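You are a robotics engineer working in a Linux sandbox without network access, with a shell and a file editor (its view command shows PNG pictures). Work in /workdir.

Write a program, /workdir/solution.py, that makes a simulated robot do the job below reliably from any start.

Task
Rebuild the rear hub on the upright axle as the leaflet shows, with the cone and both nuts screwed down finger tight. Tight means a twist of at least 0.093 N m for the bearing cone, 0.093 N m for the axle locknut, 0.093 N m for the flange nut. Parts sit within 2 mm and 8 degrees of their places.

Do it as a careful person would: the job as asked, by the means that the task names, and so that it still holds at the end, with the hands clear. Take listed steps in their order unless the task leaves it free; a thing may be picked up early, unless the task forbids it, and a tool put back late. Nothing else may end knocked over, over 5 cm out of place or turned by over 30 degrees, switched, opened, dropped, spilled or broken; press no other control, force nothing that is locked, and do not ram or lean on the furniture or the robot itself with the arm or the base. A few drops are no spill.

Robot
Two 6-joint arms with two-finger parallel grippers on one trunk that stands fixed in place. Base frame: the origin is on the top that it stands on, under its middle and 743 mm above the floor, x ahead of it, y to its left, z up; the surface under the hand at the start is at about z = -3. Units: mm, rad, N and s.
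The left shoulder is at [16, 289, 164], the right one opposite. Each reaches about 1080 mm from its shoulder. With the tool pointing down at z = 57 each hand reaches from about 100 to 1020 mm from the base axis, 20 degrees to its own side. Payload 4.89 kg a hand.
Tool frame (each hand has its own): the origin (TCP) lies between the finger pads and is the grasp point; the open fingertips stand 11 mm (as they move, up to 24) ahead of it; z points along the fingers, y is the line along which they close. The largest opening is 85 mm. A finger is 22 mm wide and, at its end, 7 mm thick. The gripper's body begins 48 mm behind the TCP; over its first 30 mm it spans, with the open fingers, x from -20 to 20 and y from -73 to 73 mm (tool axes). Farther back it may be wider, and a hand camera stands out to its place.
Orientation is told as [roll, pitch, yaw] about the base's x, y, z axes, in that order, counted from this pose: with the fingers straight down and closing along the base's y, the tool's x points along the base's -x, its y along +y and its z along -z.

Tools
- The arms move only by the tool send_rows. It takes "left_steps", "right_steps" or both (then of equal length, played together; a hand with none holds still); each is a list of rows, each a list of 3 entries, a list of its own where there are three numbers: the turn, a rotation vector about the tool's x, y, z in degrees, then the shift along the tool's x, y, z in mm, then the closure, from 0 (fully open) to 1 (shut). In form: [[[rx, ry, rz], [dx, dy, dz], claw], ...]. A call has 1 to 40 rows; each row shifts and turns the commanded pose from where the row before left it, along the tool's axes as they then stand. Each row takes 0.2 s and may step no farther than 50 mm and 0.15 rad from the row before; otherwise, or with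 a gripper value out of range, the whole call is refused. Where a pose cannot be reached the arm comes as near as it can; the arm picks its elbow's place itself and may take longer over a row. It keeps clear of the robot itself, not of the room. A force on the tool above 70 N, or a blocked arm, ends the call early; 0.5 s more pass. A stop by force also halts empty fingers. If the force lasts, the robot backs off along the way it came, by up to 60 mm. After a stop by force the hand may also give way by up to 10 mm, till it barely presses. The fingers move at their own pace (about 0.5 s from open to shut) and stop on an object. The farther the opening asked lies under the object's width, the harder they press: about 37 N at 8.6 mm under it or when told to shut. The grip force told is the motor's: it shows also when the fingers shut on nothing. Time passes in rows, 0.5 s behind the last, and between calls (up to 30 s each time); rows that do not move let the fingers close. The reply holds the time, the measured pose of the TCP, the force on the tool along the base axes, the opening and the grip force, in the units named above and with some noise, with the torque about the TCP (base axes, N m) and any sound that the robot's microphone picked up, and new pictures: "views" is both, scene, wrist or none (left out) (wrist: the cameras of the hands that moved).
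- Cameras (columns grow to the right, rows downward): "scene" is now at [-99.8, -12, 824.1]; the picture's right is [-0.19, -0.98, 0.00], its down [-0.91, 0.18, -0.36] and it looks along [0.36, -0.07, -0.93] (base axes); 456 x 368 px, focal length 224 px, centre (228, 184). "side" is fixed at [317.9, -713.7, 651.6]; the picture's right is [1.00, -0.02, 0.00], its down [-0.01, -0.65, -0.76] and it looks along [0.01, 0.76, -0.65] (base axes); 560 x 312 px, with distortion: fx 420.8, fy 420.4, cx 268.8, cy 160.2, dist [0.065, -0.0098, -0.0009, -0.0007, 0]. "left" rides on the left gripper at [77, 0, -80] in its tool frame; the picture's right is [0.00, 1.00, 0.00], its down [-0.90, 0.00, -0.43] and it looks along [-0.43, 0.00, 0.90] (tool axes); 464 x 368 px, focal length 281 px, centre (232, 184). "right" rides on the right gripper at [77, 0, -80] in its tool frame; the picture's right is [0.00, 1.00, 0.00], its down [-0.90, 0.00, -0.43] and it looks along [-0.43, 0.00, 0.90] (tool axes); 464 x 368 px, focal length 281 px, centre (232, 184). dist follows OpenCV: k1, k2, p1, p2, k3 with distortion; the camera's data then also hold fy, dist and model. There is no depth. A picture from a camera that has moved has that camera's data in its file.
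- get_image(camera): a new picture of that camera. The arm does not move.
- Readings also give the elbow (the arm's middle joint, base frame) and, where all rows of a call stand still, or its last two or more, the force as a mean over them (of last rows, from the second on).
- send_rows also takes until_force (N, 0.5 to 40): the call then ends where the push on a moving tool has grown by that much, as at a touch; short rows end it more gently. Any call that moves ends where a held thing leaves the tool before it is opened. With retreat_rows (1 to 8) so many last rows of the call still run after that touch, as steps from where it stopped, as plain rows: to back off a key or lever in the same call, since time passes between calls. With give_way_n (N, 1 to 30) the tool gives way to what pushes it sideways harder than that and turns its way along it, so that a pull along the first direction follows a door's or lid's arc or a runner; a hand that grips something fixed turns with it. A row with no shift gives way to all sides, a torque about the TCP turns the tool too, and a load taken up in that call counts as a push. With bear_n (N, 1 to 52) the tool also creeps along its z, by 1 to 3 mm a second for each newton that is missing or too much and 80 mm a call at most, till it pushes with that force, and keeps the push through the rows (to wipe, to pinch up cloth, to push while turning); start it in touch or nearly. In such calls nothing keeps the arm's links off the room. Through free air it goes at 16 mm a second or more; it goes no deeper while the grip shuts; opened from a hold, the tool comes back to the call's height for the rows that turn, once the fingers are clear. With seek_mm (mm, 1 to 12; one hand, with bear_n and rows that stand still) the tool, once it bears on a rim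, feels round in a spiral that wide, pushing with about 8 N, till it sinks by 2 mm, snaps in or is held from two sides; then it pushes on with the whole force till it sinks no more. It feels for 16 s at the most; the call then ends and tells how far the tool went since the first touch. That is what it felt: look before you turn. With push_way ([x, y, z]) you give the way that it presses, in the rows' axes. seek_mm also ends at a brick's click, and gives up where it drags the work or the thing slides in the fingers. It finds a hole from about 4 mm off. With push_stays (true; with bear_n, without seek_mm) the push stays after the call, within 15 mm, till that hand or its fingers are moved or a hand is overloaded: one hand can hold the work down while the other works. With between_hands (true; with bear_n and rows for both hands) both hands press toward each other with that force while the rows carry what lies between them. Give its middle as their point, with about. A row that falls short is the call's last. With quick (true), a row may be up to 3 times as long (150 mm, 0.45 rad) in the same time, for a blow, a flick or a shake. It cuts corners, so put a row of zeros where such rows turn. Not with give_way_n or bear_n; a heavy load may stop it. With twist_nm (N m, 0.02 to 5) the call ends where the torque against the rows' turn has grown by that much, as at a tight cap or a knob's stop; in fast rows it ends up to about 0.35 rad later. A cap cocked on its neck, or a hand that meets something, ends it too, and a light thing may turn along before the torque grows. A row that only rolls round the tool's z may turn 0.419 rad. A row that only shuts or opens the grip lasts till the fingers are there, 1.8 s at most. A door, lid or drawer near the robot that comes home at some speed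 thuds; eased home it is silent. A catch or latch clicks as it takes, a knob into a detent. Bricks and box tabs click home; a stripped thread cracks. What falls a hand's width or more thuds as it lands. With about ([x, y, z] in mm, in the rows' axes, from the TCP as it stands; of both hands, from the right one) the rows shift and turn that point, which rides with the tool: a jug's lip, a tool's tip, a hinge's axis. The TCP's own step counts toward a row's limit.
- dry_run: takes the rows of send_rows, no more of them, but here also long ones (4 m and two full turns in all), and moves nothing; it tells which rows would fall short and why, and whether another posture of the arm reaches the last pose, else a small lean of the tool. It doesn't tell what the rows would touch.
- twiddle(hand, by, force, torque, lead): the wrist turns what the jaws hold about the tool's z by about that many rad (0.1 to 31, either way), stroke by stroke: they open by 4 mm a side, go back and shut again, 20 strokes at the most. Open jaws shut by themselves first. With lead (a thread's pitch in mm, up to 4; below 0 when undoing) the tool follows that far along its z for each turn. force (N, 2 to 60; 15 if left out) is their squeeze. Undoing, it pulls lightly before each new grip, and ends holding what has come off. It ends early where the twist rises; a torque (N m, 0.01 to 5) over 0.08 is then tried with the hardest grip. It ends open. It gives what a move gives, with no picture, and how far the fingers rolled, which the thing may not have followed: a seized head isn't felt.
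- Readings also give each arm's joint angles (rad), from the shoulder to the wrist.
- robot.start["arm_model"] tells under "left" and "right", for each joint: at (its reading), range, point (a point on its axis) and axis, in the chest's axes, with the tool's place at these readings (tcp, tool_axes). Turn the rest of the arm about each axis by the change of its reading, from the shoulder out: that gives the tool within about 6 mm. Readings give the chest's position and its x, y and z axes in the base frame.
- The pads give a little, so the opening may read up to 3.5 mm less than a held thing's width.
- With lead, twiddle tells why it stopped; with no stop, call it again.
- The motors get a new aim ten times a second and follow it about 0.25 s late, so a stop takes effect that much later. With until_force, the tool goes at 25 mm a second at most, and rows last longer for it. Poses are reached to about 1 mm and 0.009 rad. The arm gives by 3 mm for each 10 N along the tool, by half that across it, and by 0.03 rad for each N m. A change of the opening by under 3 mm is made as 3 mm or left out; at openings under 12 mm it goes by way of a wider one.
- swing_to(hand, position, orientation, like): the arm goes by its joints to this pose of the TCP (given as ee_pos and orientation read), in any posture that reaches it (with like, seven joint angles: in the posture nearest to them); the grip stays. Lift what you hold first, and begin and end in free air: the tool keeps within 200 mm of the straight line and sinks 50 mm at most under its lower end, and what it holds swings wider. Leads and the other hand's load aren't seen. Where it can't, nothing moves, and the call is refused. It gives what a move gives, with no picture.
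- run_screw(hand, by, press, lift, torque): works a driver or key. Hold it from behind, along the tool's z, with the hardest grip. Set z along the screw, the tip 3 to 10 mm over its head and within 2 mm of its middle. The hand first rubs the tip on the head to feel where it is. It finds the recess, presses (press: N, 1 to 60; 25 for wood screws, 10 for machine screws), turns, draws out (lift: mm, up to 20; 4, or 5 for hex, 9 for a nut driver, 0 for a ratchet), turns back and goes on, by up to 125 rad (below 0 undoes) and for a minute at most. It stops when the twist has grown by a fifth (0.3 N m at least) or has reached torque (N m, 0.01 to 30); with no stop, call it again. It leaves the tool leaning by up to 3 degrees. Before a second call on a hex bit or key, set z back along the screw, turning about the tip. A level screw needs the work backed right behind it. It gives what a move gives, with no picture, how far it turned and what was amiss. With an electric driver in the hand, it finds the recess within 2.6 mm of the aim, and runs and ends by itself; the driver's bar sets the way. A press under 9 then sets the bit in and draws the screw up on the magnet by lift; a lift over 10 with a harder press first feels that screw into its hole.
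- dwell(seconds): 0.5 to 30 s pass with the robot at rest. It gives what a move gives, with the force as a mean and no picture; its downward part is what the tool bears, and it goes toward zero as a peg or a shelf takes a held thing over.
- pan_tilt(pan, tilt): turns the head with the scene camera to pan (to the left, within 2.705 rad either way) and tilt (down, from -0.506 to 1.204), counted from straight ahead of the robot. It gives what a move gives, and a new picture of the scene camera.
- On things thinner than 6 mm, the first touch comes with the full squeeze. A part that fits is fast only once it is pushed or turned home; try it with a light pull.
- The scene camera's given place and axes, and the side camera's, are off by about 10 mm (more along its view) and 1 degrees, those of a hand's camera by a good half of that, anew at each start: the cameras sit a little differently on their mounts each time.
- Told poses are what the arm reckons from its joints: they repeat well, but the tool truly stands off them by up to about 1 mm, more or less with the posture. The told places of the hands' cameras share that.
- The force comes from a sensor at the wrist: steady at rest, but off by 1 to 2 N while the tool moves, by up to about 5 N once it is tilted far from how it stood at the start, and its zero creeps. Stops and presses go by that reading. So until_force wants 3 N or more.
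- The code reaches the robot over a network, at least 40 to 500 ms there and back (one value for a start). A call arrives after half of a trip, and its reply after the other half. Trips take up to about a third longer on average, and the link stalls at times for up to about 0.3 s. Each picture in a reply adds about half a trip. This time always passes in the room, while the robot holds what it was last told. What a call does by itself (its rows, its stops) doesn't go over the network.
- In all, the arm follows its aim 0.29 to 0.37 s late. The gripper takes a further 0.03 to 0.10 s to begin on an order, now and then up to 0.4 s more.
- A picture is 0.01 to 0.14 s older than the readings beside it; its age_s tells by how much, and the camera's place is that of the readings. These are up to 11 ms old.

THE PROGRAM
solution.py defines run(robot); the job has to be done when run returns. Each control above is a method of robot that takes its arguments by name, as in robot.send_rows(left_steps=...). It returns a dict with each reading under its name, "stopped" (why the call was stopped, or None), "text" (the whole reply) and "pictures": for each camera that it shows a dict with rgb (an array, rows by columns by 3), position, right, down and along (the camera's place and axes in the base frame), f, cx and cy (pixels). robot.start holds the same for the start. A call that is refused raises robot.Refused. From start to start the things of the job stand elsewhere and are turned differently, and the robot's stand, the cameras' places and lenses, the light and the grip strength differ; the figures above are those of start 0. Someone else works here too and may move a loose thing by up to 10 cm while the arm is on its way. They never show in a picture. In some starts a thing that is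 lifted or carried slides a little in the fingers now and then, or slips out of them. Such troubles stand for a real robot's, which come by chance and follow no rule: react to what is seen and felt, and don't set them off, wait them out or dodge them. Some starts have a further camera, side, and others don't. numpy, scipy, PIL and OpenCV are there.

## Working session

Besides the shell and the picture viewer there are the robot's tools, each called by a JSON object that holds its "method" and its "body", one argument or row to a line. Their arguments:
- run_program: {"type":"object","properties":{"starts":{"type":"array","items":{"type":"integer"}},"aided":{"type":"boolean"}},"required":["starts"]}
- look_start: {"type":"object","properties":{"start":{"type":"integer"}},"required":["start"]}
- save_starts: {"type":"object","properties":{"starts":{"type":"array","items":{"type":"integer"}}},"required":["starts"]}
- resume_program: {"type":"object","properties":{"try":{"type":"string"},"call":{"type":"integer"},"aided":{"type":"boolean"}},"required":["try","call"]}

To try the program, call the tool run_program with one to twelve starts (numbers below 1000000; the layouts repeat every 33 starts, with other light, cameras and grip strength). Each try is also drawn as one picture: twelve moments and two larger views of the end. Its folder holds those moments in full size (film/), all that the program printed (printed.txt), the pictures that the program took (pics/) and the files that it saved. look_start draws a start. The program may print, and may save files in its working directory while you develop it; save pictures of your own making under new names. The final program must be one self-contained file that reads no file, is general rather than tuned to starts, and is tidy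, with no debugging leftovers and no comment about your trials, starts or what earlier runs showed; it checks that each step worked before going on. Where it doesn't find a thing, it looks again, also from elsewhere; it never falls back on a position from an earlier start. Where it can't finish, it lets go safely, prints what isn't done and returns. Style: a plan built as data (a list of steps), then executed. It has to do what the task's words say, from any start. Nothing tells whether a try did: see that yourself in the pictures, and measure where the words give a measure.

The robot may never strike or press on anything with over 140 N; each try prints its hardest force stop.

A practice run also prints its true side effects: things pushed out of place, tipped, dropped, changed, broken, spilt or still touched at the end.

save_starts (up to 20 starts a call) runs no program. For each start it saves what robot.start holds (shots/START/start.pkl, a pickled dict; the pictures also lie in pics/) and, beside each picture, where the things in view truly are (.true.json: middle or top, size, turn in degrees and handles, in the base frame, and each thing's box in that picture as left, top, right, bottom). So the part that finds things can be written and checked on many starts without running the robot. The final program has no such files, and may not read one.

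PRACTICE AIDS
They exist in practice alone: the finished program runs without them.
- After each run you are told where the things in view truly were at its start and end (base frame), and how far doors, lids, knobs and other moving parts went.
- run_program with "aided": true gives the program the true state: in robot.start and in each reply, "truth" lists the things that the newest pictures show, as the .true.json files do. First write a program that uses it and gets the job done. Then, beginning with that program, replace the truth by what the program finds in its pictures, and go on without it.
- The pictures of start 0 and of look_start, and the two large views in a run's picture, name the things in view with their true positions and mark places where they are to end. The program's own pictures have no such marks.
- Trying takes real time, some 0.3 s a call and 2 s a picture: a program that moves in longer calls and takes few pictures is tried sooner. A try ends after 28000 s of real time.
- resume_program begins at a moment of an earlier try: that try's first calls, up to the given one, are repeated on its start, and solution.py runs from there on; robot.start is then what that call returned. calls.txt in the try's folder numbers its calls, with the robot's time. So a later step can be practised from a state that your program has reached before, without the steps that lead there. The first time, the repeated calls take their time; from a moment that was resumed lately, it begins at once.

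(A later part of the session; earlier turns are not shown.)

View /workdir/runs/002_start1/pics/000_side.png

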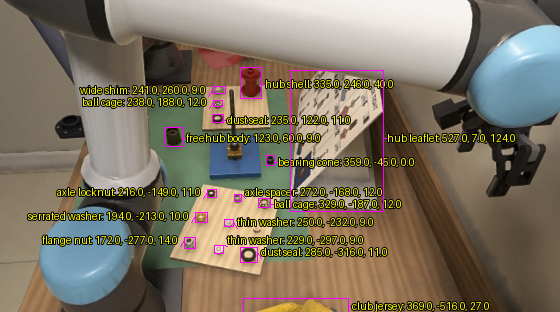

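```bash
cd /workdir; cat > tab.py <<'E'
import json,pickle,os
import numpy as np
for s in range(40):
    t=json.load(open(f'shots/{s}/pics/000_scene.true.json'))['things']
    d=pickle.load(open(f'shots/{s}/start.pkl','rb'))
    print(s, list(d['pictures']), d['left_ee_pos'], d['right_ee_pos'], d['chest position'], len(t))
    for x in t:
        if x['name'] in('hub shell','freehub body','bearing cone','hub leaflet','axle locknut','club jersey') or x.get('tilt',0)!=0:
            print('    ',x['name'],x['centre'],x.get('size'),x.get('yaw'),x.get('tilt'),x.get('foot_top_z'))
E
python3 tab.py
```

```text
0 ['scene', 'right', 'left', 'side'] [549.3, 114.9, 351.1] [551.2, -293.2, 280.4] [-0.0, 0.1, 164.2] 16
     hub shell [311.0, 278.0, 46.0] [57.0, 57.0, 80.0] -88.0 0 [6.0, 86.0]
     freehub body [160.0, 234.0, 20.0] [36.0, 36.0, 36.0] -156.0 17 [-4.0, 44.0]
     bearing cone [153.0, -285.0, 6.0] [19.0, 19.0, 18.0] 117.0 0 [-3.0, 15.0]
     axle locknut [206.0, -134.0, 17.0] [20.0, 17.0, 6.0] -93.0 0 [14.0, 20.0]
     hub leaflet [549.0, 45.0, 130.0] [420.0, 193.0, 265.0] -94.0 0 [-3.0, 263.0]
     club jersey [408.0, -478.0, 33.0] None None None None
1 ['scene', 'right', 'left', 'side'] [555.3, 85.0, 319.8] [619.4, -381.8, 279.5] [0.0, 0.1, 164.1] 16
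     hub shell [335.0, 246.0, 40.0] [57.0, 57.0, 80.0] -92.0 0 [0.0, 80.0]
     freehub body [123.0, 60.0, 9.0] [36.0, 36.0, 36.0] 70.0 0 [-9.0, 27.0]
     bearing cone [359.0, -45.0, 0.0] [19.0, 19.0, 18.0] -171.0 0 [-9.0, 9.0]
     axle locknut [216.0, -149.0, 11.0] [20.0, 17.0, 6.0] -109.0 0 [8.0, 14.0]
     hub leaflet [527.0, 7.0, 124.0] [420.0, 193.0, 265.0] -102.0 0 [-9.0, 257.0]
     club jersey [369.0, -516.0, 27.0] None None None None
2 ['scene', 'right', 'left', 'side'] [560.6, -3.7, 306.4] [506.2, -381.8, 333.9] [0.1, 0.0, 164.0] 16
     hub shell [342.0, 228.0, 48.0] [57.0, 57.0, 80.0] -84.0 0 [8.0, 88.0]
     freehub body [132.0, 104.0, 17.0] [36.0, 36.0, 36.0] 60.0 0 [-1.0, 35.0]
     bearing cone [375.0, -4.0, 7.0] [19.0, 19.0, 18.0] -68.0 0 [-1.0, 16.0]
     axle locknut [160.0, -177.0, 19.0] [20.0, 17.0, 6.0] -96.0 0 [16.0, 22.0]
     hub leaflet [525.0, -71.0, 131.0] [420.0, 193.0, 265.0] -105.0 0 [-1.0, 264.0]
     club jersey [313.0, -548.0, 34.0] None None None None
3 ['scene', 'right', 'left', 'side'] [545.3, 130.9, 299.0] [449.8, -336.0, 325.2] [0.1, -0.1, 164.2] 16
     hub shell [377.0, 215.0, 45.0] [57.0, 57.0, 80.0] -98.0 0 [5.0, 85.0]
     freehub body [149.0, 105.0, 14.0] [36.0, 36.0, 36.0] 13.0 0 [-4.0, 32.0]
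     bearing cone [89.0, -206.0, 4.0] [19.0, 19.0, 18.0] 49.0 0 [-4.0, 13.0]
     axle locknut [204.0, -157.0, 16.0] [20.0, 17.0, 6.0] -104.0 0 [13.0, 19.0]
     hub leaflet [515.0, -101.0, 128.0] [420.0, 193.0, 265.0] -100.0 0 [-4.0, 261.0]
4 ['scene', 'right', 'left', 'side'] [681.7, 347.6, 257.7] [618.7, -245.0, 341.5] [-0.1, -0.2, 164.1] 16
     hub shell [350.0, 349.0, 41.0] [57.0, 57.0, 80.0] 159.0 0 [1.0, 81.0]
     freehub body [207.0, 163.0, 10.0] [36.0, 36.0, 36.0] -105.0 0 [-8.0, 28.0]
     bearing cone [190.0, -95.0, 1.0] [19.0, 19.0, 18.0] -164.0 0 [-8.0, 10.0]
     axle locknut [268.0, -78.0, 12.0] [20.0, 17.0, 6.0] -91.0 0 [9.0, 15.0]
     hub leaflet [570.0, 73.0, 125.0] [420.0, 193.0, 265.0] -82.0 0 [-8.0, 258.0]
     club jersey [430.0, -423.0, 28.0] None None None None
5 ['scene', 'right', 'left', 'side'] [559.0, 46.5, 310.5] [447.6, -338.7, 283.8] [-0.1, 0.0, 164.0] 16
     hub shell [397.0, 200.0, 48.0] [57.0, 57.0, 80.0] -101.0 0 [8.0, 88.0]
     freehub body [163.0, 106.0, 17.0] [36.0, 36.0, 36.0] 68.0 0 [-1.0, 35.0]
     bearing cone [160.0, -133.0, 8.0] [19.0, 19.0, 18.0] 121.0 0 [-1.0, 17.0]
     axle locknut [218.0, -184.0, 19.0] [20.0, 17.0, 6.0] -99.0 0 [16.0, 22.0]
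     hub leaflet [565.0, -63.0, 132.0] [420.0, 193.0, 265.0] -97.0 0 [-1.0, 264.0]
6 ['scene', 'right', 'left', 'side'] [545.2, 133.0, 336.4] [554.3, -366.1, 272.7] [-0.0, 0.0, 164.0] 16
     hub shell [330.0, 239.0, 41.0] [57.0, 57.0, 80.0] -88.0 0 [1.0, 81.0]
     freehub body [169.0, 161.0, 10.0] [36.0, 36.0, 36.0] 138.0 0 [-8.0, 28.0]
     bearing cone [175.0, -213.0, 1.0] [19.0, 19.0, 18.0] -165.0 0 [-8.0, 10.0]
     axle locknut [238.0, -163.0, 12.0] [20.0, 17.0, 6.0] -89.0 0 [9.0, 15.0]
     hub leaflet [554.0, -26.0, 125.0] [420.0, 193.0, 265.0] -87.0 0 [-8.0, 257.0]
     club jersey [418.0, -519.0, 27.0] None None None None
7 ['scene', 'right', 'left', 'side'] [597.1, 249.4, 297.2] [584.0, -303.0, 261.3] [0.1, 0.0, 163.8] 16
     hub shell [390.0, 308.0, 47.0] [57.0, 57.0, 80.0] 40.0 0 [7.0, 87.0]
     freehub body [415.0, 132.0, 25.0] [36.0, 36.0, 36.0] -175.0 0 [7.0, 43.0]
     bearing cone [224.0, -167.0, 27.0] [19.0, 19.0, 18.0] -149.0 0 [18.0, 35.0]
     axle locknut [235.0, -101.0, 18.0] [20.0, 17.0, 6.0] -98.0 0 [15.0, 21.0]
     hub leaflet [558.0, -9.0, 131.0] [420.0, 193.0, 265.0] -102.0 0 [-2.0, 264.0]
     club jersey [371.0, -478.0, 34.0] None None None None
8 ['scene', 'right', 'left', 'side'] [554.7, 85.9, 329.9] [557.9, -378.2, 339.5] [-0.1, -0.1, 163.8] 16
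     hub shell [341.0, 241.0, 45.0] [57.0, 57.0, 80.0] -23.0 0 [5.0, 85.0]
     freehub body [129.0, 104.0, 14.0] [36.0, 36.0, 36.0] 30.0 0 [-4.0, 32.0]
     bearing cone [298.0, 90.0, 14.0] [19.0, 19.0, 18.0] -65.0 0 [5.0, 23.0]
     axle locknut [183.0, -153.0, 16.0] [20.0, 17.0, 6.0] -86.0 0 [13.0, 19.0]
     hub leaflet [515.0, -63.0, 129.0] [420.0, 193.0, 265.0] -92.0 0 [-4.0, 262.0]
     club jersey [343.0, -517.0, 32.0] None None None None
9 ['scene', 'right', 'left', 'side'] [628.5, 287.9, 267.6] [508.0, -239.0, 320.6] [-0.2, 0.0, 164.0] 16
     hub shell [420.0, 279.0, 42.0] [57.0, 57.0, 80.0] -95.0 0 [2.0, 82.0]
     freehub body [525.0, 261.0, 11.0] [36.0, 36.0, 36.0] -176.0 0 [-7.0, 29.0]
     bearing cone [214.0, -118.0, 2.0] [19.0, 19.0, 18.0] -76.0 0 [-7.0, 11.0]
     axle locknut [254.0, -107.0, 13.0] [20.0, 17.0, 6.0] -90.0 0 [10.0, 16.0]
     hub leaflet [598.0, -46.0, 126.0] [420.0, 193.0, 265.0] -95.0 0 [-7.0, 259.0]
10 ['scene', 'right', 'left', 'side'] [557.0, 70.9, 301.2] [549.7, -471.9, 252.0] [0.0, -0.0, 163.9] 16
     hub shell [361.0, 242.0, 47.0] [57.0, 57.0, 80.0] -86.0 0 [7.0, 87.0]
     freehub body [170.0, 62.0, 16.0] [36.0, 36.0, 36.0] 69.0 0 [-2.0, 34.0]
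     bearing cone [192.0, -271.0, 7.0] [19.0, 19.0, 18.0] 6.0 0 [-2.0, 16.0]
     axle locknut [255.0, -174.0, 18.0] [20.0, 17.0, 6.0] -87.0 0 [15.0, 21.0]
     hub leaflet [554.0, -61.0, 131.0] [420.0, 193.0, 265.0] -89.0 0 [-2.0, 264.0]
     club jersey [426.0, -535.0, 34.0] None None None None
11 ['scene', 'right', 'left', 'side'] [553.4, 92.5, 330.3] [595.5, -443.1, 275.8] [0.1, 0.0, 164.0] 16
     hub shell [344.0, 217.0, 43.0] [57.0, 57.0, 80.0] -90.0 0 [3.0, 83.0]
     freehub body [402.0, 106.0, 17.0] [36.0, 36.0, 36.0] 102.0 19 [-7.0, 41.0]
     bearing cone [176.0, -313.0, 2.0] [19.0, 19.0, 18.0] -115.0 0 [-6.0, 11.0]
     axle locknut [234.0, -188.0, 14.0] [20.0, 17.0, 6.0] -90.0 0 [11.0, 17.0]
     hub leaflet [571.0, -26.0, 126.0] [420.0, 193.0, 265.0] -97.0 0 [-6.0, 259.0]
     club jersey [400.0, -538.0, 29.0] None None None None
12 ['scene', 'right', 'left', 'side'] [664.9, 270.8, 290.7] [534.0, -173.6, 310.8] [0.1, 0.1, 163.9] 16
     hub shell [337.0, 321.0, 44.0] [57.0, 57.0, 80.0] -83.0 0 [4.0, 84.0]
     freehub body [215.0, 95.0, 13.0] [36.0, 36.0, 36.0] 88.0 0 [-5.0, 31.0]
     bearing cone [241.0, -188.0, 4.0] [19.0, 19.0, 18.0] 156.0 0 [-5.0, 13.0]
     axle locknut [276.0, -98.0, 15.0] [20.0, 17.0, 6.0] -84.0 0 [12.0, 18.0]
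     hub leaflet [608.0, 34.0, 128.0] [420.0, 193.0, 265.0] -81.0 0 [-5.0, 261.0]
13 ['scene', 'right', 'left', 'side'] [484.5, 346.2, 272.3] [468.3, -77.4, 256.7] [0.1, -0.1, 164.0] 16
     hub shell [300.0, 345.0, 40.0] [57.0, 57.0, 80.0] -122.0 0 [0.0, 80.0]
     freehub body [287.0, 229.0, 18.0] [36.0, 36.0, 36.0] -48.0 0 [0.0, 36.0]
     bearing cone [99.0, -33.0, 0.0] [19.0, 19.0, 18.0] 172.0 0 [-9.0, 9.0]
     axle locknut [173.0, -53.0, 11.0] [20.0, 17.0, 6.0] -83.0 0 [8.0, 14.0]
     hub leaflet [503.0, 47.0, 124.0] [420.0, 193.0, 265.0] -93.0 0 [-9.0, 256.0]
14 ['scene', 'right', 'left', 'side'] [607.9, 314.4, 290.4] [527.4, -190.4, 301.2] [-0.1, 0.2, 164.0] 16
     hub shell [393.0, 317.0, 40.0] [57.0, 57.0, 80.0] -93.0 0 [0.0, 80.0]
     freehub body [175.0, 134.0, 9.0] [36.0, 36.0, 36.0] -47.0 0 [-9.0, 27.0]
     bearing cone [448.0, 132.0, 0.0] [19.0, 19.0, 18.0] -8.0 0 [-9.0, 9.0]
     axle locknut [242.0, -70.0, 11.0] [20.0, 17.0, 6.0] -99.0 0 [8.0, 14.0]
     hub leaflet [604.0, 67.0, 124.0] [420.0, 193.0, 265.0] -101.0 0 [-9.0, 256.0]
15 ['scene', 'right', 'left', 'side'] [517.1, 217.1, 298.9] [668.0, -327.5, 271.2] [0.0, 0.0, 164.0] 16
     hub shell [386.0, 279.0, 48.0] [57.0, 57.0, 80.0] -91.0 0 [8.0, 88.0]
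     freehub body [194.0, 263.0, 17.0] [36.0, 36.0, 36.0] 61.0 0 [-1.0, 35.0]
     bearing cone [224.0, -169.0, 17.0] [19.0, 19.0, 18.0] 82.0 0 [8.0, 26.0]
     axle locknut [246.0, -135.0, 19.0] [20.0, 17.0, 6.0] -91.0 0 [16.0, 22.0]
     hub leaflet [591.0, 30.0, 132.0] [420.0, 193.0, 265.0] -80.0 0 [-1.0, 264.0]
16 ['scene', 'right', 'left', 'side'] [511.6, 230.7, 346.1] [533.3, -262.3, 345.4] [-0.2, 0.0, 164.0] 16
     hub shell [327.0, 290.0, 44.0] [57.0, 57.0, 80.0] -91.0 0 [4.0, 84.0]
     freehub body [361.0, 115.0, 18.0] [36.0, 36.0, 36.0] 84.0 19 [-5.0, 42.0]
     bearing cone [443.0, -265.0, 4.0] [19.0, 19.0, 18.0] 56.0 0 [-5.0, 13.0]
     axle locknut [226.0, -136.0, 15.0] [20.0, 17.0, 6.0] -81.0 0 [12.0, 18.0]
     hub leaflet [535.0, 21.0, 128.0] [420.0, 193.0, 265.0] -95.0 0 [-5.0, 261.0]
     club jersey [412.0, -477.0, 31.0] None None None None
17 ['scene', 'right', 'left', 'side'] [640.7, 249.2, 283.3] [644.5, -409.7, 311.4] [0.1, -0.2, 164.0] 16
     hub shell [352.0, 274.0, 48.0] [57.0, 57.0, 80.0] -85.0 0 [8.0, 88.0]
     freehub body [327.0, 97.0, 22.0] [36.0, 36.0, 36.0] 178.0 20 [-2.0, 46.0]
     bearing cone [200.0, -240.0, 8.0] [19.0, 19.0, 18.0] -86.0 0 [-1.0, 16.0]
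     axle locknut [230.0, -153.0, 19.0] [20.0, 17.0, 6.0] -81.0 0 [16.0, 22.0]
     club jersey [481.0, -478.0, 34.0] None None None None
     hub leaflet [541.0, -19.0, 131.0] [420.0, 193.0, 265.0] -84.0 0 [-1.0, 264.0]
18 ['scene', 'right', 'left', 'side'] [561.1, 446.7, 339.3] [557.7, -61.9, 305.4] [0.0, -0.0, 164.1] 16
     hub shell [302.0, 393.0, 44.0] [57.0, 57.0, 80.0] -84.0 0 [4.0, 84.0]
     freehub body [176.0, 40.0, 13.0] [36.0, 36.0, 36.0] -109.0 0 [-5.0, 31.0]
     bearing cone [442.0, -109.0, 4.0] [19.0, 19.0, 18.0] -136.0 0 [-5.0, 13.0]
     axle locknut [240.0, -28.0, 15.0] [20.0, 17.0, 6.0] -91.0 0 [12.0, 18.0]
     hub leaflet [533.0, 152.0, 128.0] [420.0, 193.0, 265.0] -82.0 0 [-5.0, 260.0]
19 ['scene', 'right', 'left', 'side'] [626.7, 299.6, 339.3] [540.1, -152.1, 331.5] [0.0, -0.0, 163.9] 16
     hub shell [369.0, 334.0, 47.0] [57.0, 57.0, 80.0] -94.0 0 [7.0, 87.0]
     freehub body [321.0, 189.0, 25.0] [36.0, 36.0, 36.0] -121.0 0 [7.0, 43.0]
     bearing cone [150.0, -170.0, 6.0] [19.0, 19.0, 18.0] 114.0 0 [-2.0, 15.0]
     axle locknut [219.0, -73.0, 18.0] [20.0, 17.0, 6.0] -88.0 0 [15.0, 21.0]
     hub leaflet [577.0, 39.0, 130.0] [420.0, 193.0, 265.0] -99.0 0 [-2.0, 263.0]
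20 ['scene', 'right', 'left', 'side'] [561.1, -1.0, 314.2] [465.8, -510.3, 282.6] [-0.1, -0.1, 164.1] 16
     hub shell [358.0, 189.0, 45.0] [57.0, 57.0, 80.0] -86.0 0 [5.0, 85.0]
     freehub body [349.0, 41.0, 23.0] [36.0, 36.0, 36.0] 23.0 0 [5.0, 41.0]
     bearing cone [220.0, -286.0, 5.0] [19.0, 19.0, 18.0] -4.0 0 [-4.0, 14.0]
     axle locknut [264.0, -218.0, 16.0] [20.0, 17.0, 6.0] -88.0 0 [13.0, 19.0]
     hub leaflet [591.0, -30.0, 129.0] [420.0, 193.0, 265.0] -84.0 0 [-4.0, 262.0]
     club jersey [443.0, -561.0, 32.0] None None None None
21 ['scene', 'right', 'left', 'side'] [560.9, 18.7, 252.8] [588.0, -451.7, 299.9] [-0.0, 0.1, 163.9] 16
     hub shell [377.0, 192.0, 41.0] [57.0, 57.0, 80.0] -97.0 0 [1.0, 81.0]
     freehub body [156.0, 12.0, 10.0] [36.0, 36.0, 36.0] -101.0 0 [-8.0, 28.0]
     bearing cone [192.0, -113.0, 1.0] [19.0, 19.0, 18.0] -24.0 0 [-8.0, 10.0]
     axle locknut [219.0, -202.0, 12.0] [20.0, 17.0, 6.0] -98.0 0 [9.0, 15.0]
     hub leaflet [542.0, -106.0, 125.0] [420.0, 193.0, 265.0] -91.0 0 [-8.0, 257.0]
22 ['scene', 'right', 'left', 'side'] [536.9, 163.1, 318.7] [617.7, -451.2, 294.6] [0.1, -0.0, 164.0] 16
     hub shell [317.0, 270.0, 41.0] [57.0, 57.0, 80.0] 62.0 0 [1.0, 81.0]
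     freehub body [408.0, 276.0, 15.0] [36.0, 36.0, 36.0] 150.0 18 [-10.0, 39.0]
     bearing cone [147.0, -213.0, 0.0] [19.0, 19.0, 18.0] -177.0 180 [-8.0, 9.0]
     axle locknut [211.0, -140.0, 12.0] [20.0, 17.0, 6.0] -100.0 0 [9.0, 15.0]
     hub leaflet [545.0, -25.0, 124.0] [420.0, 193.0, 265.0] -87.0 0 [-8.0, 257.0]
     club jersey [372.0, -501.0, 27.0] None None None None
23 ['scene', 'right', 'left', 'side'] [557.2, 63.7, 306.8] [511.6, -362.6, 253.8] [0.0, 0.1, 164.0] 16
     hub shell [391.0, 215.0, 45.0] [57.0, 57.0, 80.0] -102.0 0 [5.0, 85.0]
     freehub body [145.0, 127.0, 14.0] [36.0, 36.0, 36.0] 108.0 0 [-4.0, 32.0]
     bearing cone [140.0, -221.0, 5.0] [19.0, 19.0, 18.0] -26.0 0 [-4.0, 14.0]
     axle locknut [201.0, -166.0, 16.0] [20.0, 17.0, 6.0] -102.0 0 [13.0, 19.0]
     hub leaflet [518.0, -112.0, 129.0] [420.0, 193.0, 265.0] -98.0 0 [-4.0, 262.0]
     club jersey [293.0, -542.0, 32.0] None None None None
24 ['scene', 'right', 'left', 'side'] [528.6, 188.0, 266.9] [549.3, -404.4, 279.5] [-0.0, 0.0, 163.9] 16
     hub shell [341.0, 253.0, 43.0] [57.0, 57.0, 80.0] 148.0 0 [3.0, 83.0]
     freehub body [453.0, 219.0, 12.0] [36.0, 36.0, 36.0] 51.0 0 [-6.0, 30.0]
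     bearing cone [221.0, -170.0, 3.0] [19.0, 19.0, 18.0] 88.0 0 [-6.0, 12.0]
     axle locknut [281.0, -162.0, 14.0] [20.0, 17.0, 6.0] -83.0 0 [11.0, 17.0]
     club jersey [476.0, -496.0, 29.0] None None None None
     hub leaflet [584.0, -40.0, 127.0] [420.0, 193.0, 265.0] -88.0 0 [-6.0, 259.0]
25 ['scene', 'right', 'left', 'side'] [550.4, 109.3, 308.9] [661.6, -444.0, 277.6] [0.1, -0.1, 164.1] 16
     hub shell [306.0, 251.0, 48.0] [57.0, 57.0, 80.0] 61.0 0 [8.0, 88.0]
     freehub body [420.0, 290.0, 17.0] [36.0, 36.0, 36.0] -143.0 0 [-1.0, 35.0]
     bearing cone [387.0, 25.0, 8.0] [19.0, 19.0, 18.0] 99.0 0 [-1.0, 17.0]
     axle locknut [201.0, -175.0, 19.0] [20.0, 17.0, 6.0] -87.0 0 [16.0, 22.0]
     hub leaflet [554.0, 23.0, 132.0] [420.0, 193.0, 265.0] -89.0 0 [-1.0, 265.0]
     club jersey [431.0, -510.0, 35.0] None None None None
26 ['scene', 'right', 'left', 'side'] [386.6, -36.0, 334.8] [307.5, -767.9, 260.0] [0.1, 0.1, 163.7] 16
     hub shell [336.0, 159.0, 42.0] [57.0, 57.0, 80.0] -94.0 0 [2.0, 82.0]
     freehub body [138.0, 26.0, 11.0] [36.0, 36.0, 36.0] -100.0 0 [-7.0, 29.0]
     bearing cone [354.0, -21.0, 2.0] [19.0, 19.0, 18.0] 170.0 97 [-12.0, 16.0]
     axle locknut [208.0, -236.0, 13.0] [20.0, 17.0, 6.0] -95.0 0 [10.0, 16.0]
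     club jersey [347.0, -603.0, 29.0] None None None None
     hub leaflet [503.0, -140.0, 126.0] [420.0, 193.0, 265.0] -89.0 0 [-7.0, 259.0]
27 ['scene', 'right', 'left', 'side'] [556.0, 72.9, 320.9] [563.9, -462.1, 339.7] [0.2, -0.1, 164.0] 16
     hub shell [383.0, 208.0, 41.0] [57.0, 57.0, 80.0] 69.0 0 [1.0, 81.0]
     freehub body [116.0, 88.0, 10.0] [36.0, 36.0, 36.0] 51.0 0 [-8.0, 28.0]
     bearing cone [320.0, -312.0, 1.0] [19.0, 19.0, 18.0] 59.0 97 [-13.0, 15.0]
     axle locknut [185.0, -170.0, 12.0] [20.0, 17.0, 6.0] -108.0 0 [9.0, 15.0]
     hub leaflet [483.0, -63.0, 124.0] [420.0, 193.0, 265.0] -102.0 0 [-8.0, 257.0]
28 ['scene', 'right', 'left', 'side'] [641.8, 85.3, 279.6] [484.2, -413.9, 315.5] [0.0, 0.1, 163.9] 16
     hub shell [365.0, 212.0, 47.0] [57.0, 57.0, 80.0] -102.0 0 [7.0, 87.0]
     freehub body [138.0, -82.0, 16.0] [36.0, 36.0, 36.0] 58.0 0 [-2.0, 34.0]
     bearing cone [132.0, -238.0, 15.0] [19.0, 19.0, 18.0] 139.0 0 [7.0, 24.0]
     axle locknut [160.0, -179.0, 18.0] [20.0, 17.0, 6.0] -96.0 0 [15.0, 21.0]
     hub leaflet [486.0, -50.0, 130.0] [420.0, 193.0, 265.0] -100.0 0 [-2.0, 263.0]
     club jersey [274.0, -545.0, 33.0] None None None None
29 ['scene', 'right', 'left', 'side'] [550.9, 107.2, 267.6] [555.6, -504.6, 260.1] [0.0, 0.1, 164.2] 16
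     hub shell [350.0, 236.0, 42.0] [57.0, 57.0, 80.0] 172.0 0 [2.0, 82.0]
     freehub body [164.0, 69.0, 11.0] [36.0, 36.0, 36.0] -164.0 0 [-7.0, 29.0]
     bearing cone [370.0, 47.0, 1.0] [19.0, 19.0, 18.0] -66.0 0 [-7.0, 10.0]
     axle locknut [175.0, -161.0, 13.0] [20.0, 17.0, 6.0] -99.0 0 [10.0, 16.0]
     hub leaflet [541.0, -52.0, 125.0] [420.0, 193.0, 265.0] -91.0 0 [-7.0, 258.0]
     club jersey [308.0, -536.0, 28.0] None None None None
30 ['scene', 'right', 'left', 'side'] [640.1, 324.8, 286.0] [545.2, -132.4, 243.8] [-0.0, 0.1, 164.2] 16
     hub shell [323.0, 331.0, 44.0] [57.0, 57.0, 80.0] -94.0 0 [4.0, 84.0]
     freehub body [101.0, 225.0, 13.0] [36.0, 36.0, 36.0] -179.0 0 [-5.0, 31.0]
     bearing cone [368.0, -230.0, 3.0] [19.0, 19.0, 18.0] -175.0 0 [-5.0, 12.0]
     axle locknut [152.0, -57.0, 15.0] [20.0, 17.0, 6.0] -99.0 0 [12.0, 18.0]
     hub leaflet [489.0, 40.0, 127.0] [420.0, 193.0, 265.0] -98.0 0 [-5.0, 260.0]
31 ['scene', 'right', 'left', 'side'] [642.1, 82.3, 268.9] [493.2, -346.4, 316.9] [0.0, -0.0, 163.9] 16
     hub shell [368.0, 214.0, 45.0] [57.0, 57.0, 80.0] -101.0 0 [5.0, 85.0]
     freehub body [148.0, 70.0, 14.0] [36.0, 36.0, 36.0] 78.0 0 [-4.0, 32.0]
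     bearing cone [379.0, 12.0, 5.0] [19.0, 19.0, 18.0] -107.0 0 [-4.0, 14.0]
     axle locknut [179.0, -162.0, 16.0] [20.0, 17.0, 6.0] -110.0 0 [13.0, 19.0]
     hub leaflet [537.0, -111.0, 129.0] [420.0, 193.0, 265.0] -100.0 0 [-4.0, 262.0]
     club jersey [281.0, -543.0, 32.0] None None None None
32 ['scene', 'right', 'left', 'side'] [553.5, 93.0, 336.5] [462.6, -317.8, 242.3] [0.3, -0.1, 164.0] 16
     hub shell [385.0, 211.0, 44.0] [57.0, 57.0, 80.0] -103.0 0 [4.0, 84.0]
     freehub body [194.0, 153.0, 13.0] [36.0, 36.0, 36.0] 159.0 0 [-5.0, 31.0]
     bearing cone [344.0, -221.0, 3.0] [19.0, 19.0, 18.0] -5.0 0 [-5.0, 12.0]
     axle locknut [159.0, -165.0, 15.0] [20.0, 17.0, 6.0] -100.0 0 [12.0, 18.0]
     hub leaflet [534.0, -78.0, 127.0] [420.0, 193.0, 265.0] -107.0 0 [-5.0, 260.0]
33 ['scene', 'right', 'left', 'side'] [545.2, 131.8, 343.8] [622.0, -375.5, 246.0] [-0.0, -0.1, 164.0] 16
     hub shell [311.0, 278.0, 47.0] [57.0, 57.0, 80.0] -88.0 0 [7.0, 87.0]
     freehub body [160.0, 234.0, 20.0] [36.0, 36.0, 36.0] -156.0 17 [-4.0, 44.0]
     bearing cone [153.0, -285.0, 6.0] [19.0, 19.0, 18.0] 117.0 0 [-2.0, 15.0]
     axle locknut [206.0, -134.0, 18.0] [20.0, 17.0, 6.0] -93.0 0 [15.0, 21.0]
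     hub leaflet [549.0, 45.0, 130.0] [420.0, 193.0, 265.0] -94.0 0 [-2.0, 263.0]
     club jersey [408.0, -478.0, 33.0] None None None None
34 ['scene', 'right', 'left', 'side'] [543.5, 137.2, 316.7] [486.7, -278.4, 294.7] [0.0, -0.0, 163.9] 16
     hub shell [335.0, 246.0, 46.0] [57.0, 57.0, 80.0] -92.0 0 [6.0, 86.0]
     freehub body [123.0, 60.0, 15.0] [36.0, 36.0, 36.0] 70.0 0 [-3.0, 33.0]
     bearing cone [359.0, -45.0, 5.0] [19.0, 19.0, 18.0] -171.0 0 [-3.0, 14.0]
     axle locknut [216.0, -149.0, 17.0] [20.0, 17.0, 6.0] -109.0 0 [14.0, 20.0]
     hub leaflet [527.0, 7.0, 129.0] [420.0, 193.0, 265.0] -102.0 0 [-3.0, 262.0]
     club jersey [369.0, -516.0, 32.0] None None None None
35 ['scene', 'right', 'left', 'side'] [557.6, 62.6, 303.0] [540.8, -503.9, 285.6] [0.0, 0.0, 164.0] 13
     hub shell [342.0, 229.0, 43.0] [57.0, 57.0, 80.0] -84.0 0 [3.0, 83.0]
     freehub body [132.0, 104.0, 12.0] [36.0, 36.0, 36.0] 60.0 0 [-6.0, 30.0]
     axle locknut [160.0, -177.0, 14.0] [20.0, 17.0, 6.0] -96.0 0 [11.0, 17.0]
     hub leaflet [525.0, -71.0, 126.0] [420.0, 193.0, 265.0] -105.0 0 [-6.0, 259.0]
     club jersey [314.0, -548.0, 29.0] None None None None
36 ['scene', 'right', 'left', 'side'] [584.9, 126.5, 312.0] [452.8, -330.4, 316.9] [0.0, 0.2, 164.0] 16
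     hub shell [377.0, 215.0, 48.0] [57.0, 57.0, 80.0] -98.0 0 [8.0, 88.0]
     freehub body [149.0, 105.0, 17.0] [36.0, 36.0, 36.0] 13.0 0 [-1.0, 35.0]
     axle locknut [204.0, -157.0, 19.0] [20.0, 17.0, 6.0] -104.0 0 [16.0, 22.0]
     hub leaflet [515.0, -101.0, 131.0] [420.0, 193.0, 265.0] -100.0 0 [-1.0, 264.0]
     club jersey [295.0, -534.0, 34.0] None None None None
37 ['scene', 'right', 'left', 'side'] [596.0, 262.0, 314.7] [518.4, -215.1, 328.1] [0.1, -0.1, 163.8] 16
     hub shell [350.0, 349.0, 44.0] [57.0, 57.0, 80.0] 159.0 0 [4.0, 84.0]
     freehub body [207.0, 163.0, 13.0] [36.0, 36.0, 36.0] -105.0 0 [-5.0, 31.0]
     bearing cone [190.0, -95.0, 4.0] [19.0, 19.0, 18.0] -164.0 0 [-5.0, 13.0]
     axle locknut [268.0, -78.0, 15.0] [20.0, 17.0, 6.0] -91.0 0 [12.0, 18.0]
     hub leaflet [570.0, 73.0, 128.0] [420.0, 193.0, 265.0] -82.0 0 [-5.0, 260.0]
     club jersey [430.0, -423.0, 30.0] None None None None
38 ['scene', 'right', 'left', 'side'] [561.3, 20.2, 328.8] [460.6, -419.7, 351.2] [-0.1, 0.1, 163.9] 16
     hub shell [397.0, 200.0, 44.0] [57.0, 57.0, 80.0] -101.0 0 [4.0, 84.0]
     freehub body [163.0, 106.0, 13.0] [36.0, 36.0, 36.0] 68.0 0 [-5.0, 31.0]
     bearing cone [160.0, -133.0, 3.0] [19.0, 19.0, 18.0] 121.0 0 [-5.0, 12.0]
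     axle locknut [218.0, -184.0, 15.0] [20.0, 17.0, 6.0] -99.0 0 [12.0, 18.0]
     hub leaflet [565.0, -63.0, 127.0] [420.0, 193.0, 265.0] -97.0 0 [-5.0, 260.0]
     club jersey [323.0, -563.0, 30.0] None None None None
39 ['scene', 'right', 'left', 'side'] [541.0, 148.5, 328.7] [654.3, -443.5, 270.3] [0.0, 0.1, 163.9] 16
     hub shell [330.0, 239.0, 44.0] [57.0, 57.0, 80.0] -88.0 0 [4.0, 84.0]
     freehub body [169.0, 161.0, 13.0] [36.0, 36.0, 36.0] 138.0 0 [-5.0, 31.0]
     bearing cone [175.0, -213.0, 3.0] [19.0, 19.0, 18.0] -165.0 0 [-5.0, 12.0]
     axle locknut [238.0, -163.0, 15.0] [20.0, 17.0, 6.0] -89.0 0 [12.0, 18.0]
     hub leaflet [554.0, -26.0, 127.0] [420.0, 193.0, 265.0] -87.0 0 [-5.0, 260.0]
```

```bash
cd /workdir; python3 -c "
import cv2,scipy,numpy,PIL;print(cv2.__version__,scipy.__version__,numpy.__version__,PIL.__version__)
import pkgutil;print([m.name for m in pkgutil.iter_modules() if 'site-packages' in str(m.module_finder)])"; which gcc g++ cc; python3 -c "
import pickle,numpy as np
from PIL import Image
ims=[pickle.load(open(f'shots/{s}/start.pkl','rb'))['pictures']['scene']['rgb'] for s in range(12)]
print([i.shape for i in ims])
Image.fromarray(np.vstack([np.hstack(ims[i*4:i*4+4]) for i in range(3)])).save('pics/m_scene.png')
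"
```

```text
4.12.0 1.16.1 2.3.5 12.3.0
['OpenGL', 'PIL', 'absl', 'etils', 'fsspec', 'glfw', 'importlib_resources', 'mujoco', 'numpy', 'scipy', 'typing_extensions', 'zipp']
[(368, 456, 3), (368, 456, 3), (368, 456, 3), (368, 456, 3), (368, 456, 3), (368, 456, 3), (368, 456, 3), (368, 456, 3), (368, 456, 3), (368, 456, 3), (368, 456, 3), (368, 456, 3)]which: no gcc in (/usr/local/sbin:/usr/local/bin:/usr/sbin:/usr/bin:/sbin:/bin)
which: no g++ in (/usr/local/sbin:/usr/local/bin:/usr/sbin:/usr/bin:/sbin:/bin)
which: no cc in (/usr/local/sbin:/usr/local/bin:/usr/sbin:/usr/bin:/sbin:/bin)
```

View /workdir/pics/m_scene.png

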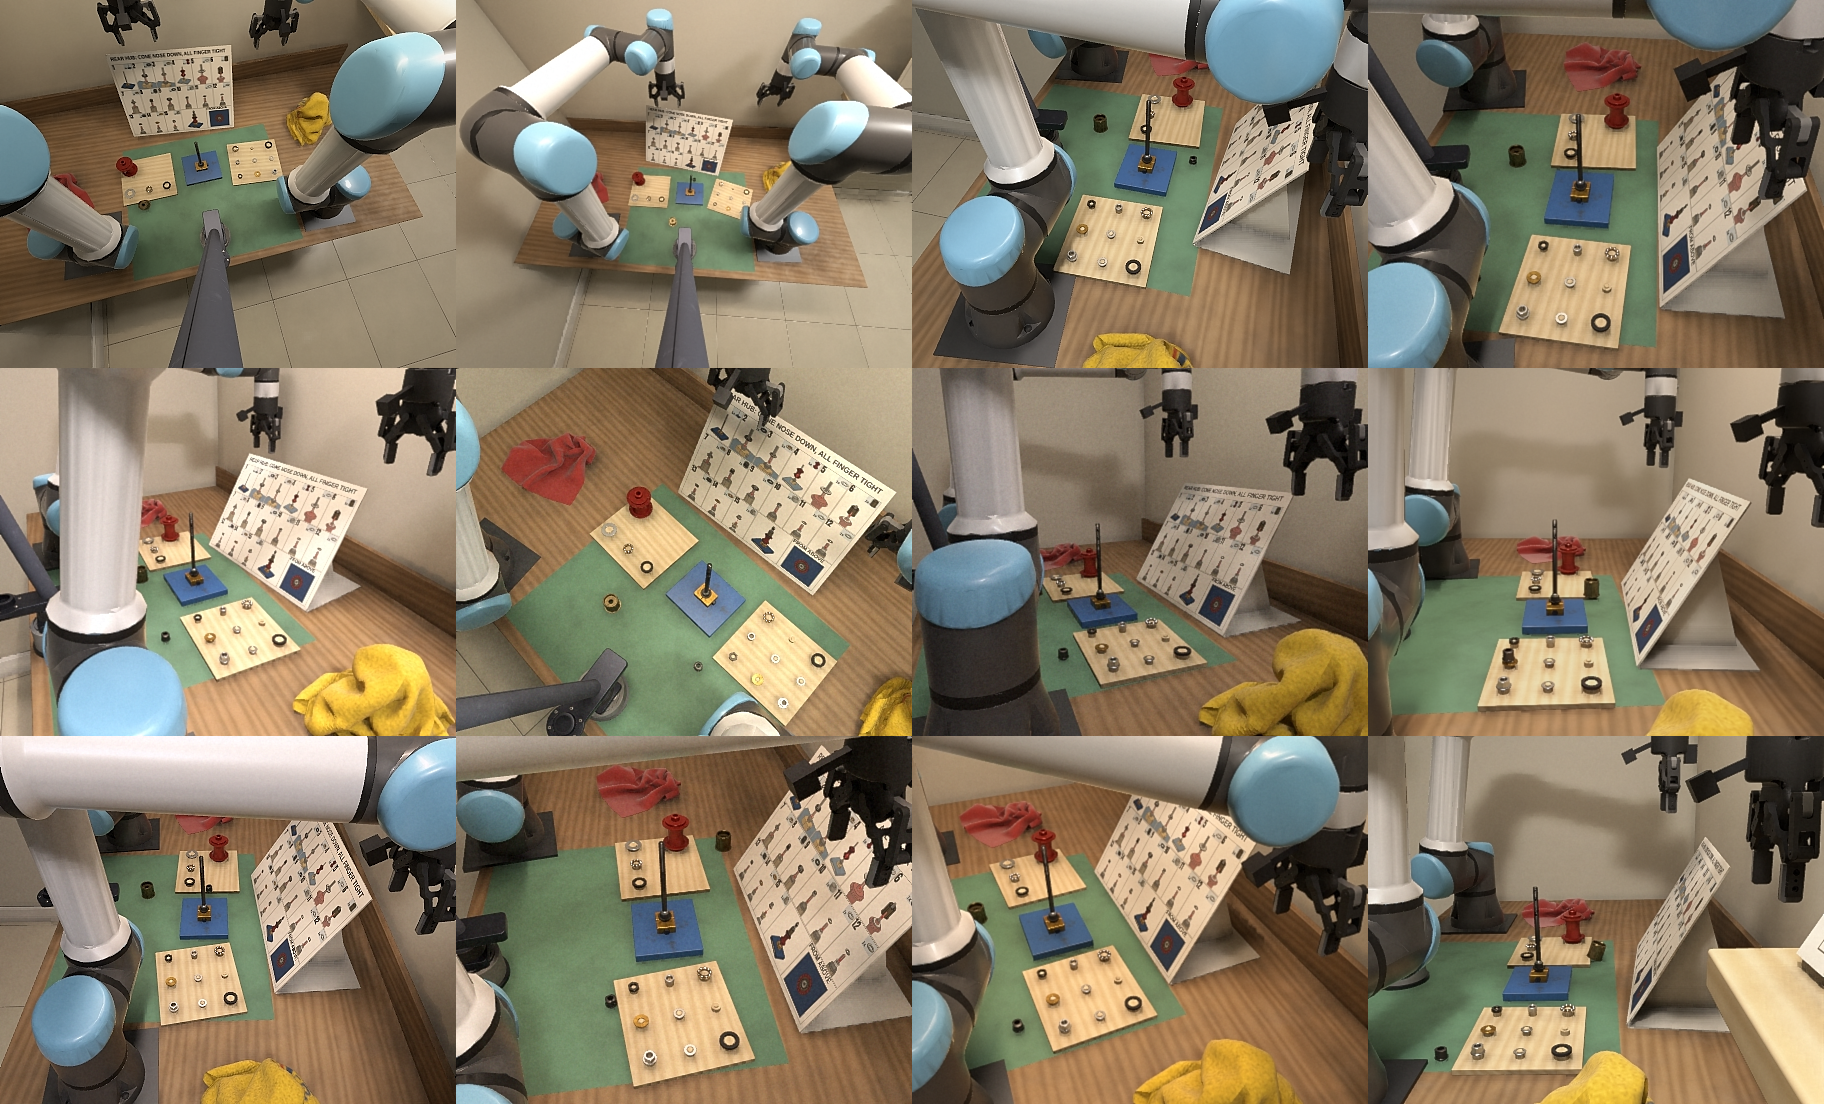

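```bash
mkdir -p /workdir/dev; cd /workdir; cat > dev/base.py <<'E'
import pickle, time
import numpy as np, cv2
from scipy.spatial.transform import Rotation as Rot
DOWN=np.diag([-1.,1.,-1.])
def orient(yaw=0,pitch=0,roll=0):
    return Rot.from_euler('xyz',[roll,pitch,yaw],degrees=True).as_matrix()@DOWN
class Arm:
    def __init__(s,robot,name):
        s.robot=robot; s.name=name; s.take(robot.start); s.claw=1-s.opening/85; s.shots=[]
    def take(s,r):
        n=s.name; s.r=r
        s.p=np.array(r[n+'_ee_pos'],float); s.R=Rot.from_euler('xyz',r[n+'_orientation']).as_matrix()@DOWN
        s.opening=r[n+'_opening']; s.F=np.array(r[n+'_wrist_force']); s.T=np.array(r[n+'_wrist_torque']); s.grip=r[n+'_finger_force']; s.q=r[n+'_joint angles']
        return r
    def send(s,rows,**k):
        r=s.take(s.robot.send_rows(**{s.name+'_steps':rows},**k))
        if r['stopped']: print('STOPPED',r['stopped'])
        return r
    def rows(s,p,R=None,step=40,turn=0.14):
        R=s.R if R is None else R
        rv=Rot.from_matrix(s.R.T@R).as_rotvec(); d=np.array(p,float)-s.p
        n=max(1,int(np.ceil(max(np.linalg.norm(d)/step,np.linalg.norm(rv)/turn))))
        out=[];C=s.R
        for i in range(n):
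            out.append([np.degrees(rv/n).tolist(),(C.T@d/n).tolist(),float(s.claw)])
            C=C@Rot.from_rotvec(rv/n).as_matrix()
        return out
    def move(s,p,R=None,step=40,turn=0.14,opening=None,**k):
        if opening is not None: s.claw=float(np.clip(1-opening/85,0,1))
        rows=s.rows(p,R,step,turn)
        for i in range(0,len(rows),40):
            r=s.send(rows[i:i+40],**k)
            if r['stopped']: break
        return r
    def jaws(s,opening,n=1):
        s.claw=float(np.clip(1-opening/85,0,1))
        return s.send([[[0,0,0],[0,0,0],s.claw]]*n)
    def show(s,tag=''):
        print(tag,s.name,'t',s.r['clock'],s.p,s.r[s.name+'_orientation'],'F',s.F,'T',s.T,'open',s.opening,'grip',s.grip,flush=True)
    def shot(s,tag=''):
        r=s.robot.get_image(camera=s.name)
        s.shots.append(dict(tag=tag,pic=r['pictures'][s.name],p=s.p.copy(),R=s.R.copy(),opening=s.opening,r={k:v for k,v in r.items() if k!='pictures'}))
        return r
E
cat dev/base.py > solution.py; cat >> solution.py <<'E'
def run(robot):
    L=Arm(robot,'left');Rr=Arm(robot,'right')
    T={t['name']:t for t in robot.start['truth']} if isinstance(robot.start['truth'],list) else {t['name']:t for t in robot.start['truth']['things']}
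    print(robot.start['truth'])
    lf=T['hub leaflet']; c=np.array(lf['centre']); yaw=lf['yaw']+90
    Z=Rot.from_euler('z',yaw,degrees=True).as_matrix()
    Rr.move([400,-350,380]); Rr.show()
    r=L.move([400,150,400]); L.show(); print(r['text'])
    R=orient(yaw,-35)
    for z,x in ((270,-30),(190,-75)):
        for y in (140,0,-140):
            if z<230: L.move(c*[1,1,0]+Z@[x,y,270],R)
            L.move(c*[1,1,0]+Z@[x,y,z],R); L.show(); r=L.shot('leaf')
            if z<230: L.move(c*[1,1,0]+Z@[x,y,270],R)
    print(r['text'], r.keys())
    L.move([350,150,330],orient()); L.shot('over')
    L.move([250,150,330],orient()); L.shot('over')
    L.move([250,220,150],orient()); L.shot('over')
    L.move([350,350,330],orient()); 
    Rr.move([250,-150,330],orient()); Rr.shot('over')
    Rr.move([260,-200,150],orient()); Rr.shot('over')
    pickle.dump(L.shots+Rr.shots,open('shots.pkl','wb'))
E
```

```text
(no output)
```

{"method": "run_program", "body": {
  "starts": [5],
  "aided": true
}}

```text
start 5: the program crashed; ended at 0 s after 1 calls; force stops 0; side effects: none; picture: runs/004_start5/film.png
truly, at the start (base frame, mm): hub shell middle [397.0, 200.0, 48.0], turned -101.0 degrees; freehub body middle [163.0, 106.0, 17.0], turned 68.0 degrees; wide shim middle [305.0, 228.0, 17.0], turned -101.0 degrees; ball cage middle [291.0, 157.0, 19.0], turned -101.0 degrees; dust seal middle [279.0, 93.0, 19.0], turned -101.0 degrees; ball cage middle [336.0, -203.0, 19.0], turned -99.0 degrees; dust seal middle [315.0, -337.0, 19.0], turned -99.0 degrees; axle spacer middle [277.0, -193.0, 20.0], turned -99.0 degrees; thin washer middle [266.0, -260.0, 17.0], turned -99.0 degrees; thin washer middle [256.0, -328.0, 17.0], turned -99.0 degrees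; serrated washer middle [207.0, -251.0, 17.0], turned -99.0 degrees; bearing cone middle [160.0, -133.0, 8.0], turned 121.0 degrees; axle locknut middle [218.0, -184.0, 19.0], turned -99.0 degrees; flange nut middle [197.0, -318.0, 22.0], turned -99.0 degrees; hub leaflet middle [565.0, -63.0, 132.0], turned -97.0 degrees; nut board middle [266.0, -260.0, 9.0], turned -99.0 degrees
truly, at the end (base frame, mm): hub shell middle [397.0, 200.0, 48.0], turned -101.0 degrees; freehub body middle [163.0, 106.0, 17.0], turned 68.0 degrees; wide shim middle [305.0, 228.0, 17.0], turned -101.0 degrees; ball cage middle [291.0, 157.0, 19.0], turned -101.0 degrees; dust seal middle [279.0, 93.0, 19.0], turned -101.0 degrees; ball cage middle [336.0, -203.0, 19.0], turned -99.0 degrees; dust seal middle [315.0, -337.0, 19.0], turned -99.0 degrees; axle spacer middle [277.0, -193.0, 20.0], turned -99.0 degrees; thin washer middle [266.0, -260.0, 17.0], turned -99.0 degrees; thin washer middle [256.0, -328.0, 17.0], turned -99.0 degrees; serrated washer middle [207.0, -251.0, 17.0], turned -99.0 degrees; bearing cone middle [160.0, -133.0, 8.0], turned 121.0 degrees; axle locknut middle [218.0, -184.0, 19.0], turned -99.0 degrees; flange nut middle [197.0, -318.0, 22.0], turned -99.0 degrees; hub leaflet middle [565.0, -63.0, 132.0], turned -97.0 degrees; nut board middle [266.0, -260.0, 9.0], turned -99.0 degrees
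name': 'dust seal', 'centre': [279.0, 93.0, 19.0], 'size': [29.0, 29.0, 5.0], 'yaw': -101.0, 'tilt': 0, 'foot_top_z': [16.0, 21.0]}, {'name': 'ball cage', 'centre': [336.0, -203.0, 19.0], 'size': [26.0, 26.0, 6.0], 'yaw': -99.0, 'tilt': 0, 'foot_top_z': [16.0, 23.0]}, {'name': 'dust seal', 'centre': [315.0, -337.0, 19.0], 'size': [29.0, 29.0, 5.0], 'yaw': -99.0, 'tilt': 0, 'foot_top_z': [16.0, 21.0]}, {'name': 'axle spacer', 'centre': [277.0, -193.0, 20.0], 'size': [15.0, 15.0, 8.0], 'yaw': -99.0, 'tilt': 0, 'foot_top_z': [16.0, 24.0]}, {'name': 'thin washer', 'centre': [266.0, -260.0, 17.0], 'size': [17.0, 17.0, 2.0], 'yaw': -99.0, 'tilt': 0, 'foot_top_z': [16.0, 18.0]}, {'name': 'thin washer', 'centre': [256.0, -328.0, 17.0], 'size': [17.0, 17.0, 2.0], 'yaw': -99.0, 'tilt': 0, 'foot_top_z': [16.0, 18.0]}, {'name': 'serrated washer', 'centre': [207.0, -251.0, 17.0], 'size': [23.0, 23.0, 2.0], 'yaw': -99.0, 'tilt': 0, 'foot_top_z': [16.0, 19.0]}, {'name': 'bearing cone', 'centre': [160.0, -133.0, 8.0], 'size': [19.0, 19.0, 18.0], 'yaw': 121.0, 'tilt': 0, 'foot_top_z': [-1.0, 17.0]}, {'name': 'axle locknut', 'centre': [218.0, -184.0, 19.0], 'size': [20.0, 17.0, 6.0], 'yaw': -99.0, 'tilt': 0, 'foot_top_z': [16.0, 22.0]}, {'name': 'flange nut', 'centre': [197.0, -318.0, 22.0], 'size': [20.0, 20.0, 11.0], 'yaw': -99.0, 'tilt': 0, 'foot_top_z': [16.0, 27.0]}, {'name': 'hub leaflet', 'centre': [565.0, -63.0, 132.0], 'size': [420.0, 193.0, 265.0], 'yaw': -97.0, 'tilt': 0, 'foot_top_z': [-1.0, 264.0]}, {'name': 'nut board', 'centre': [266.0, -260.0, 9.0], 'size': [200.0, 180.0, 20.0], 'yaw': -99.0, 'tilt': 0, 'foot_top_z': [-1.0, 19.0]}]
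Traceback (most recent call last):
  File "solution.py", line 50, in run
    Rr.move([400,-350,380]); Rr.show()
    ~~~~~~~^^^^^^^^^^^^^^^^
  File "solution.py", line 32, in move
    r=s.send(rows[i:i+40],**k)
  File "solution.py", line 16, in send
    r=s.take(s.robot.send_rows(**{s.name+'_steps':rows},**k))
             ~~~~~~~~~~~~~~~~~^^^^^^^^^^^^^^^^^^^^^^^^^^^^^^
Refused: -0.0023529411764706687 is not a number from 0 to 1
```

```bash
cd /workdir; sed -i 's|s.claw=1-s.opening/85; s.shots|s.claw=float(np.clip(1-s.opening/85,0,1)); s.shots|' dev/base.py solution.py; sed -i "/print(robot.start\['truth'\])/d" solution.py
```

```text
(no output)
```

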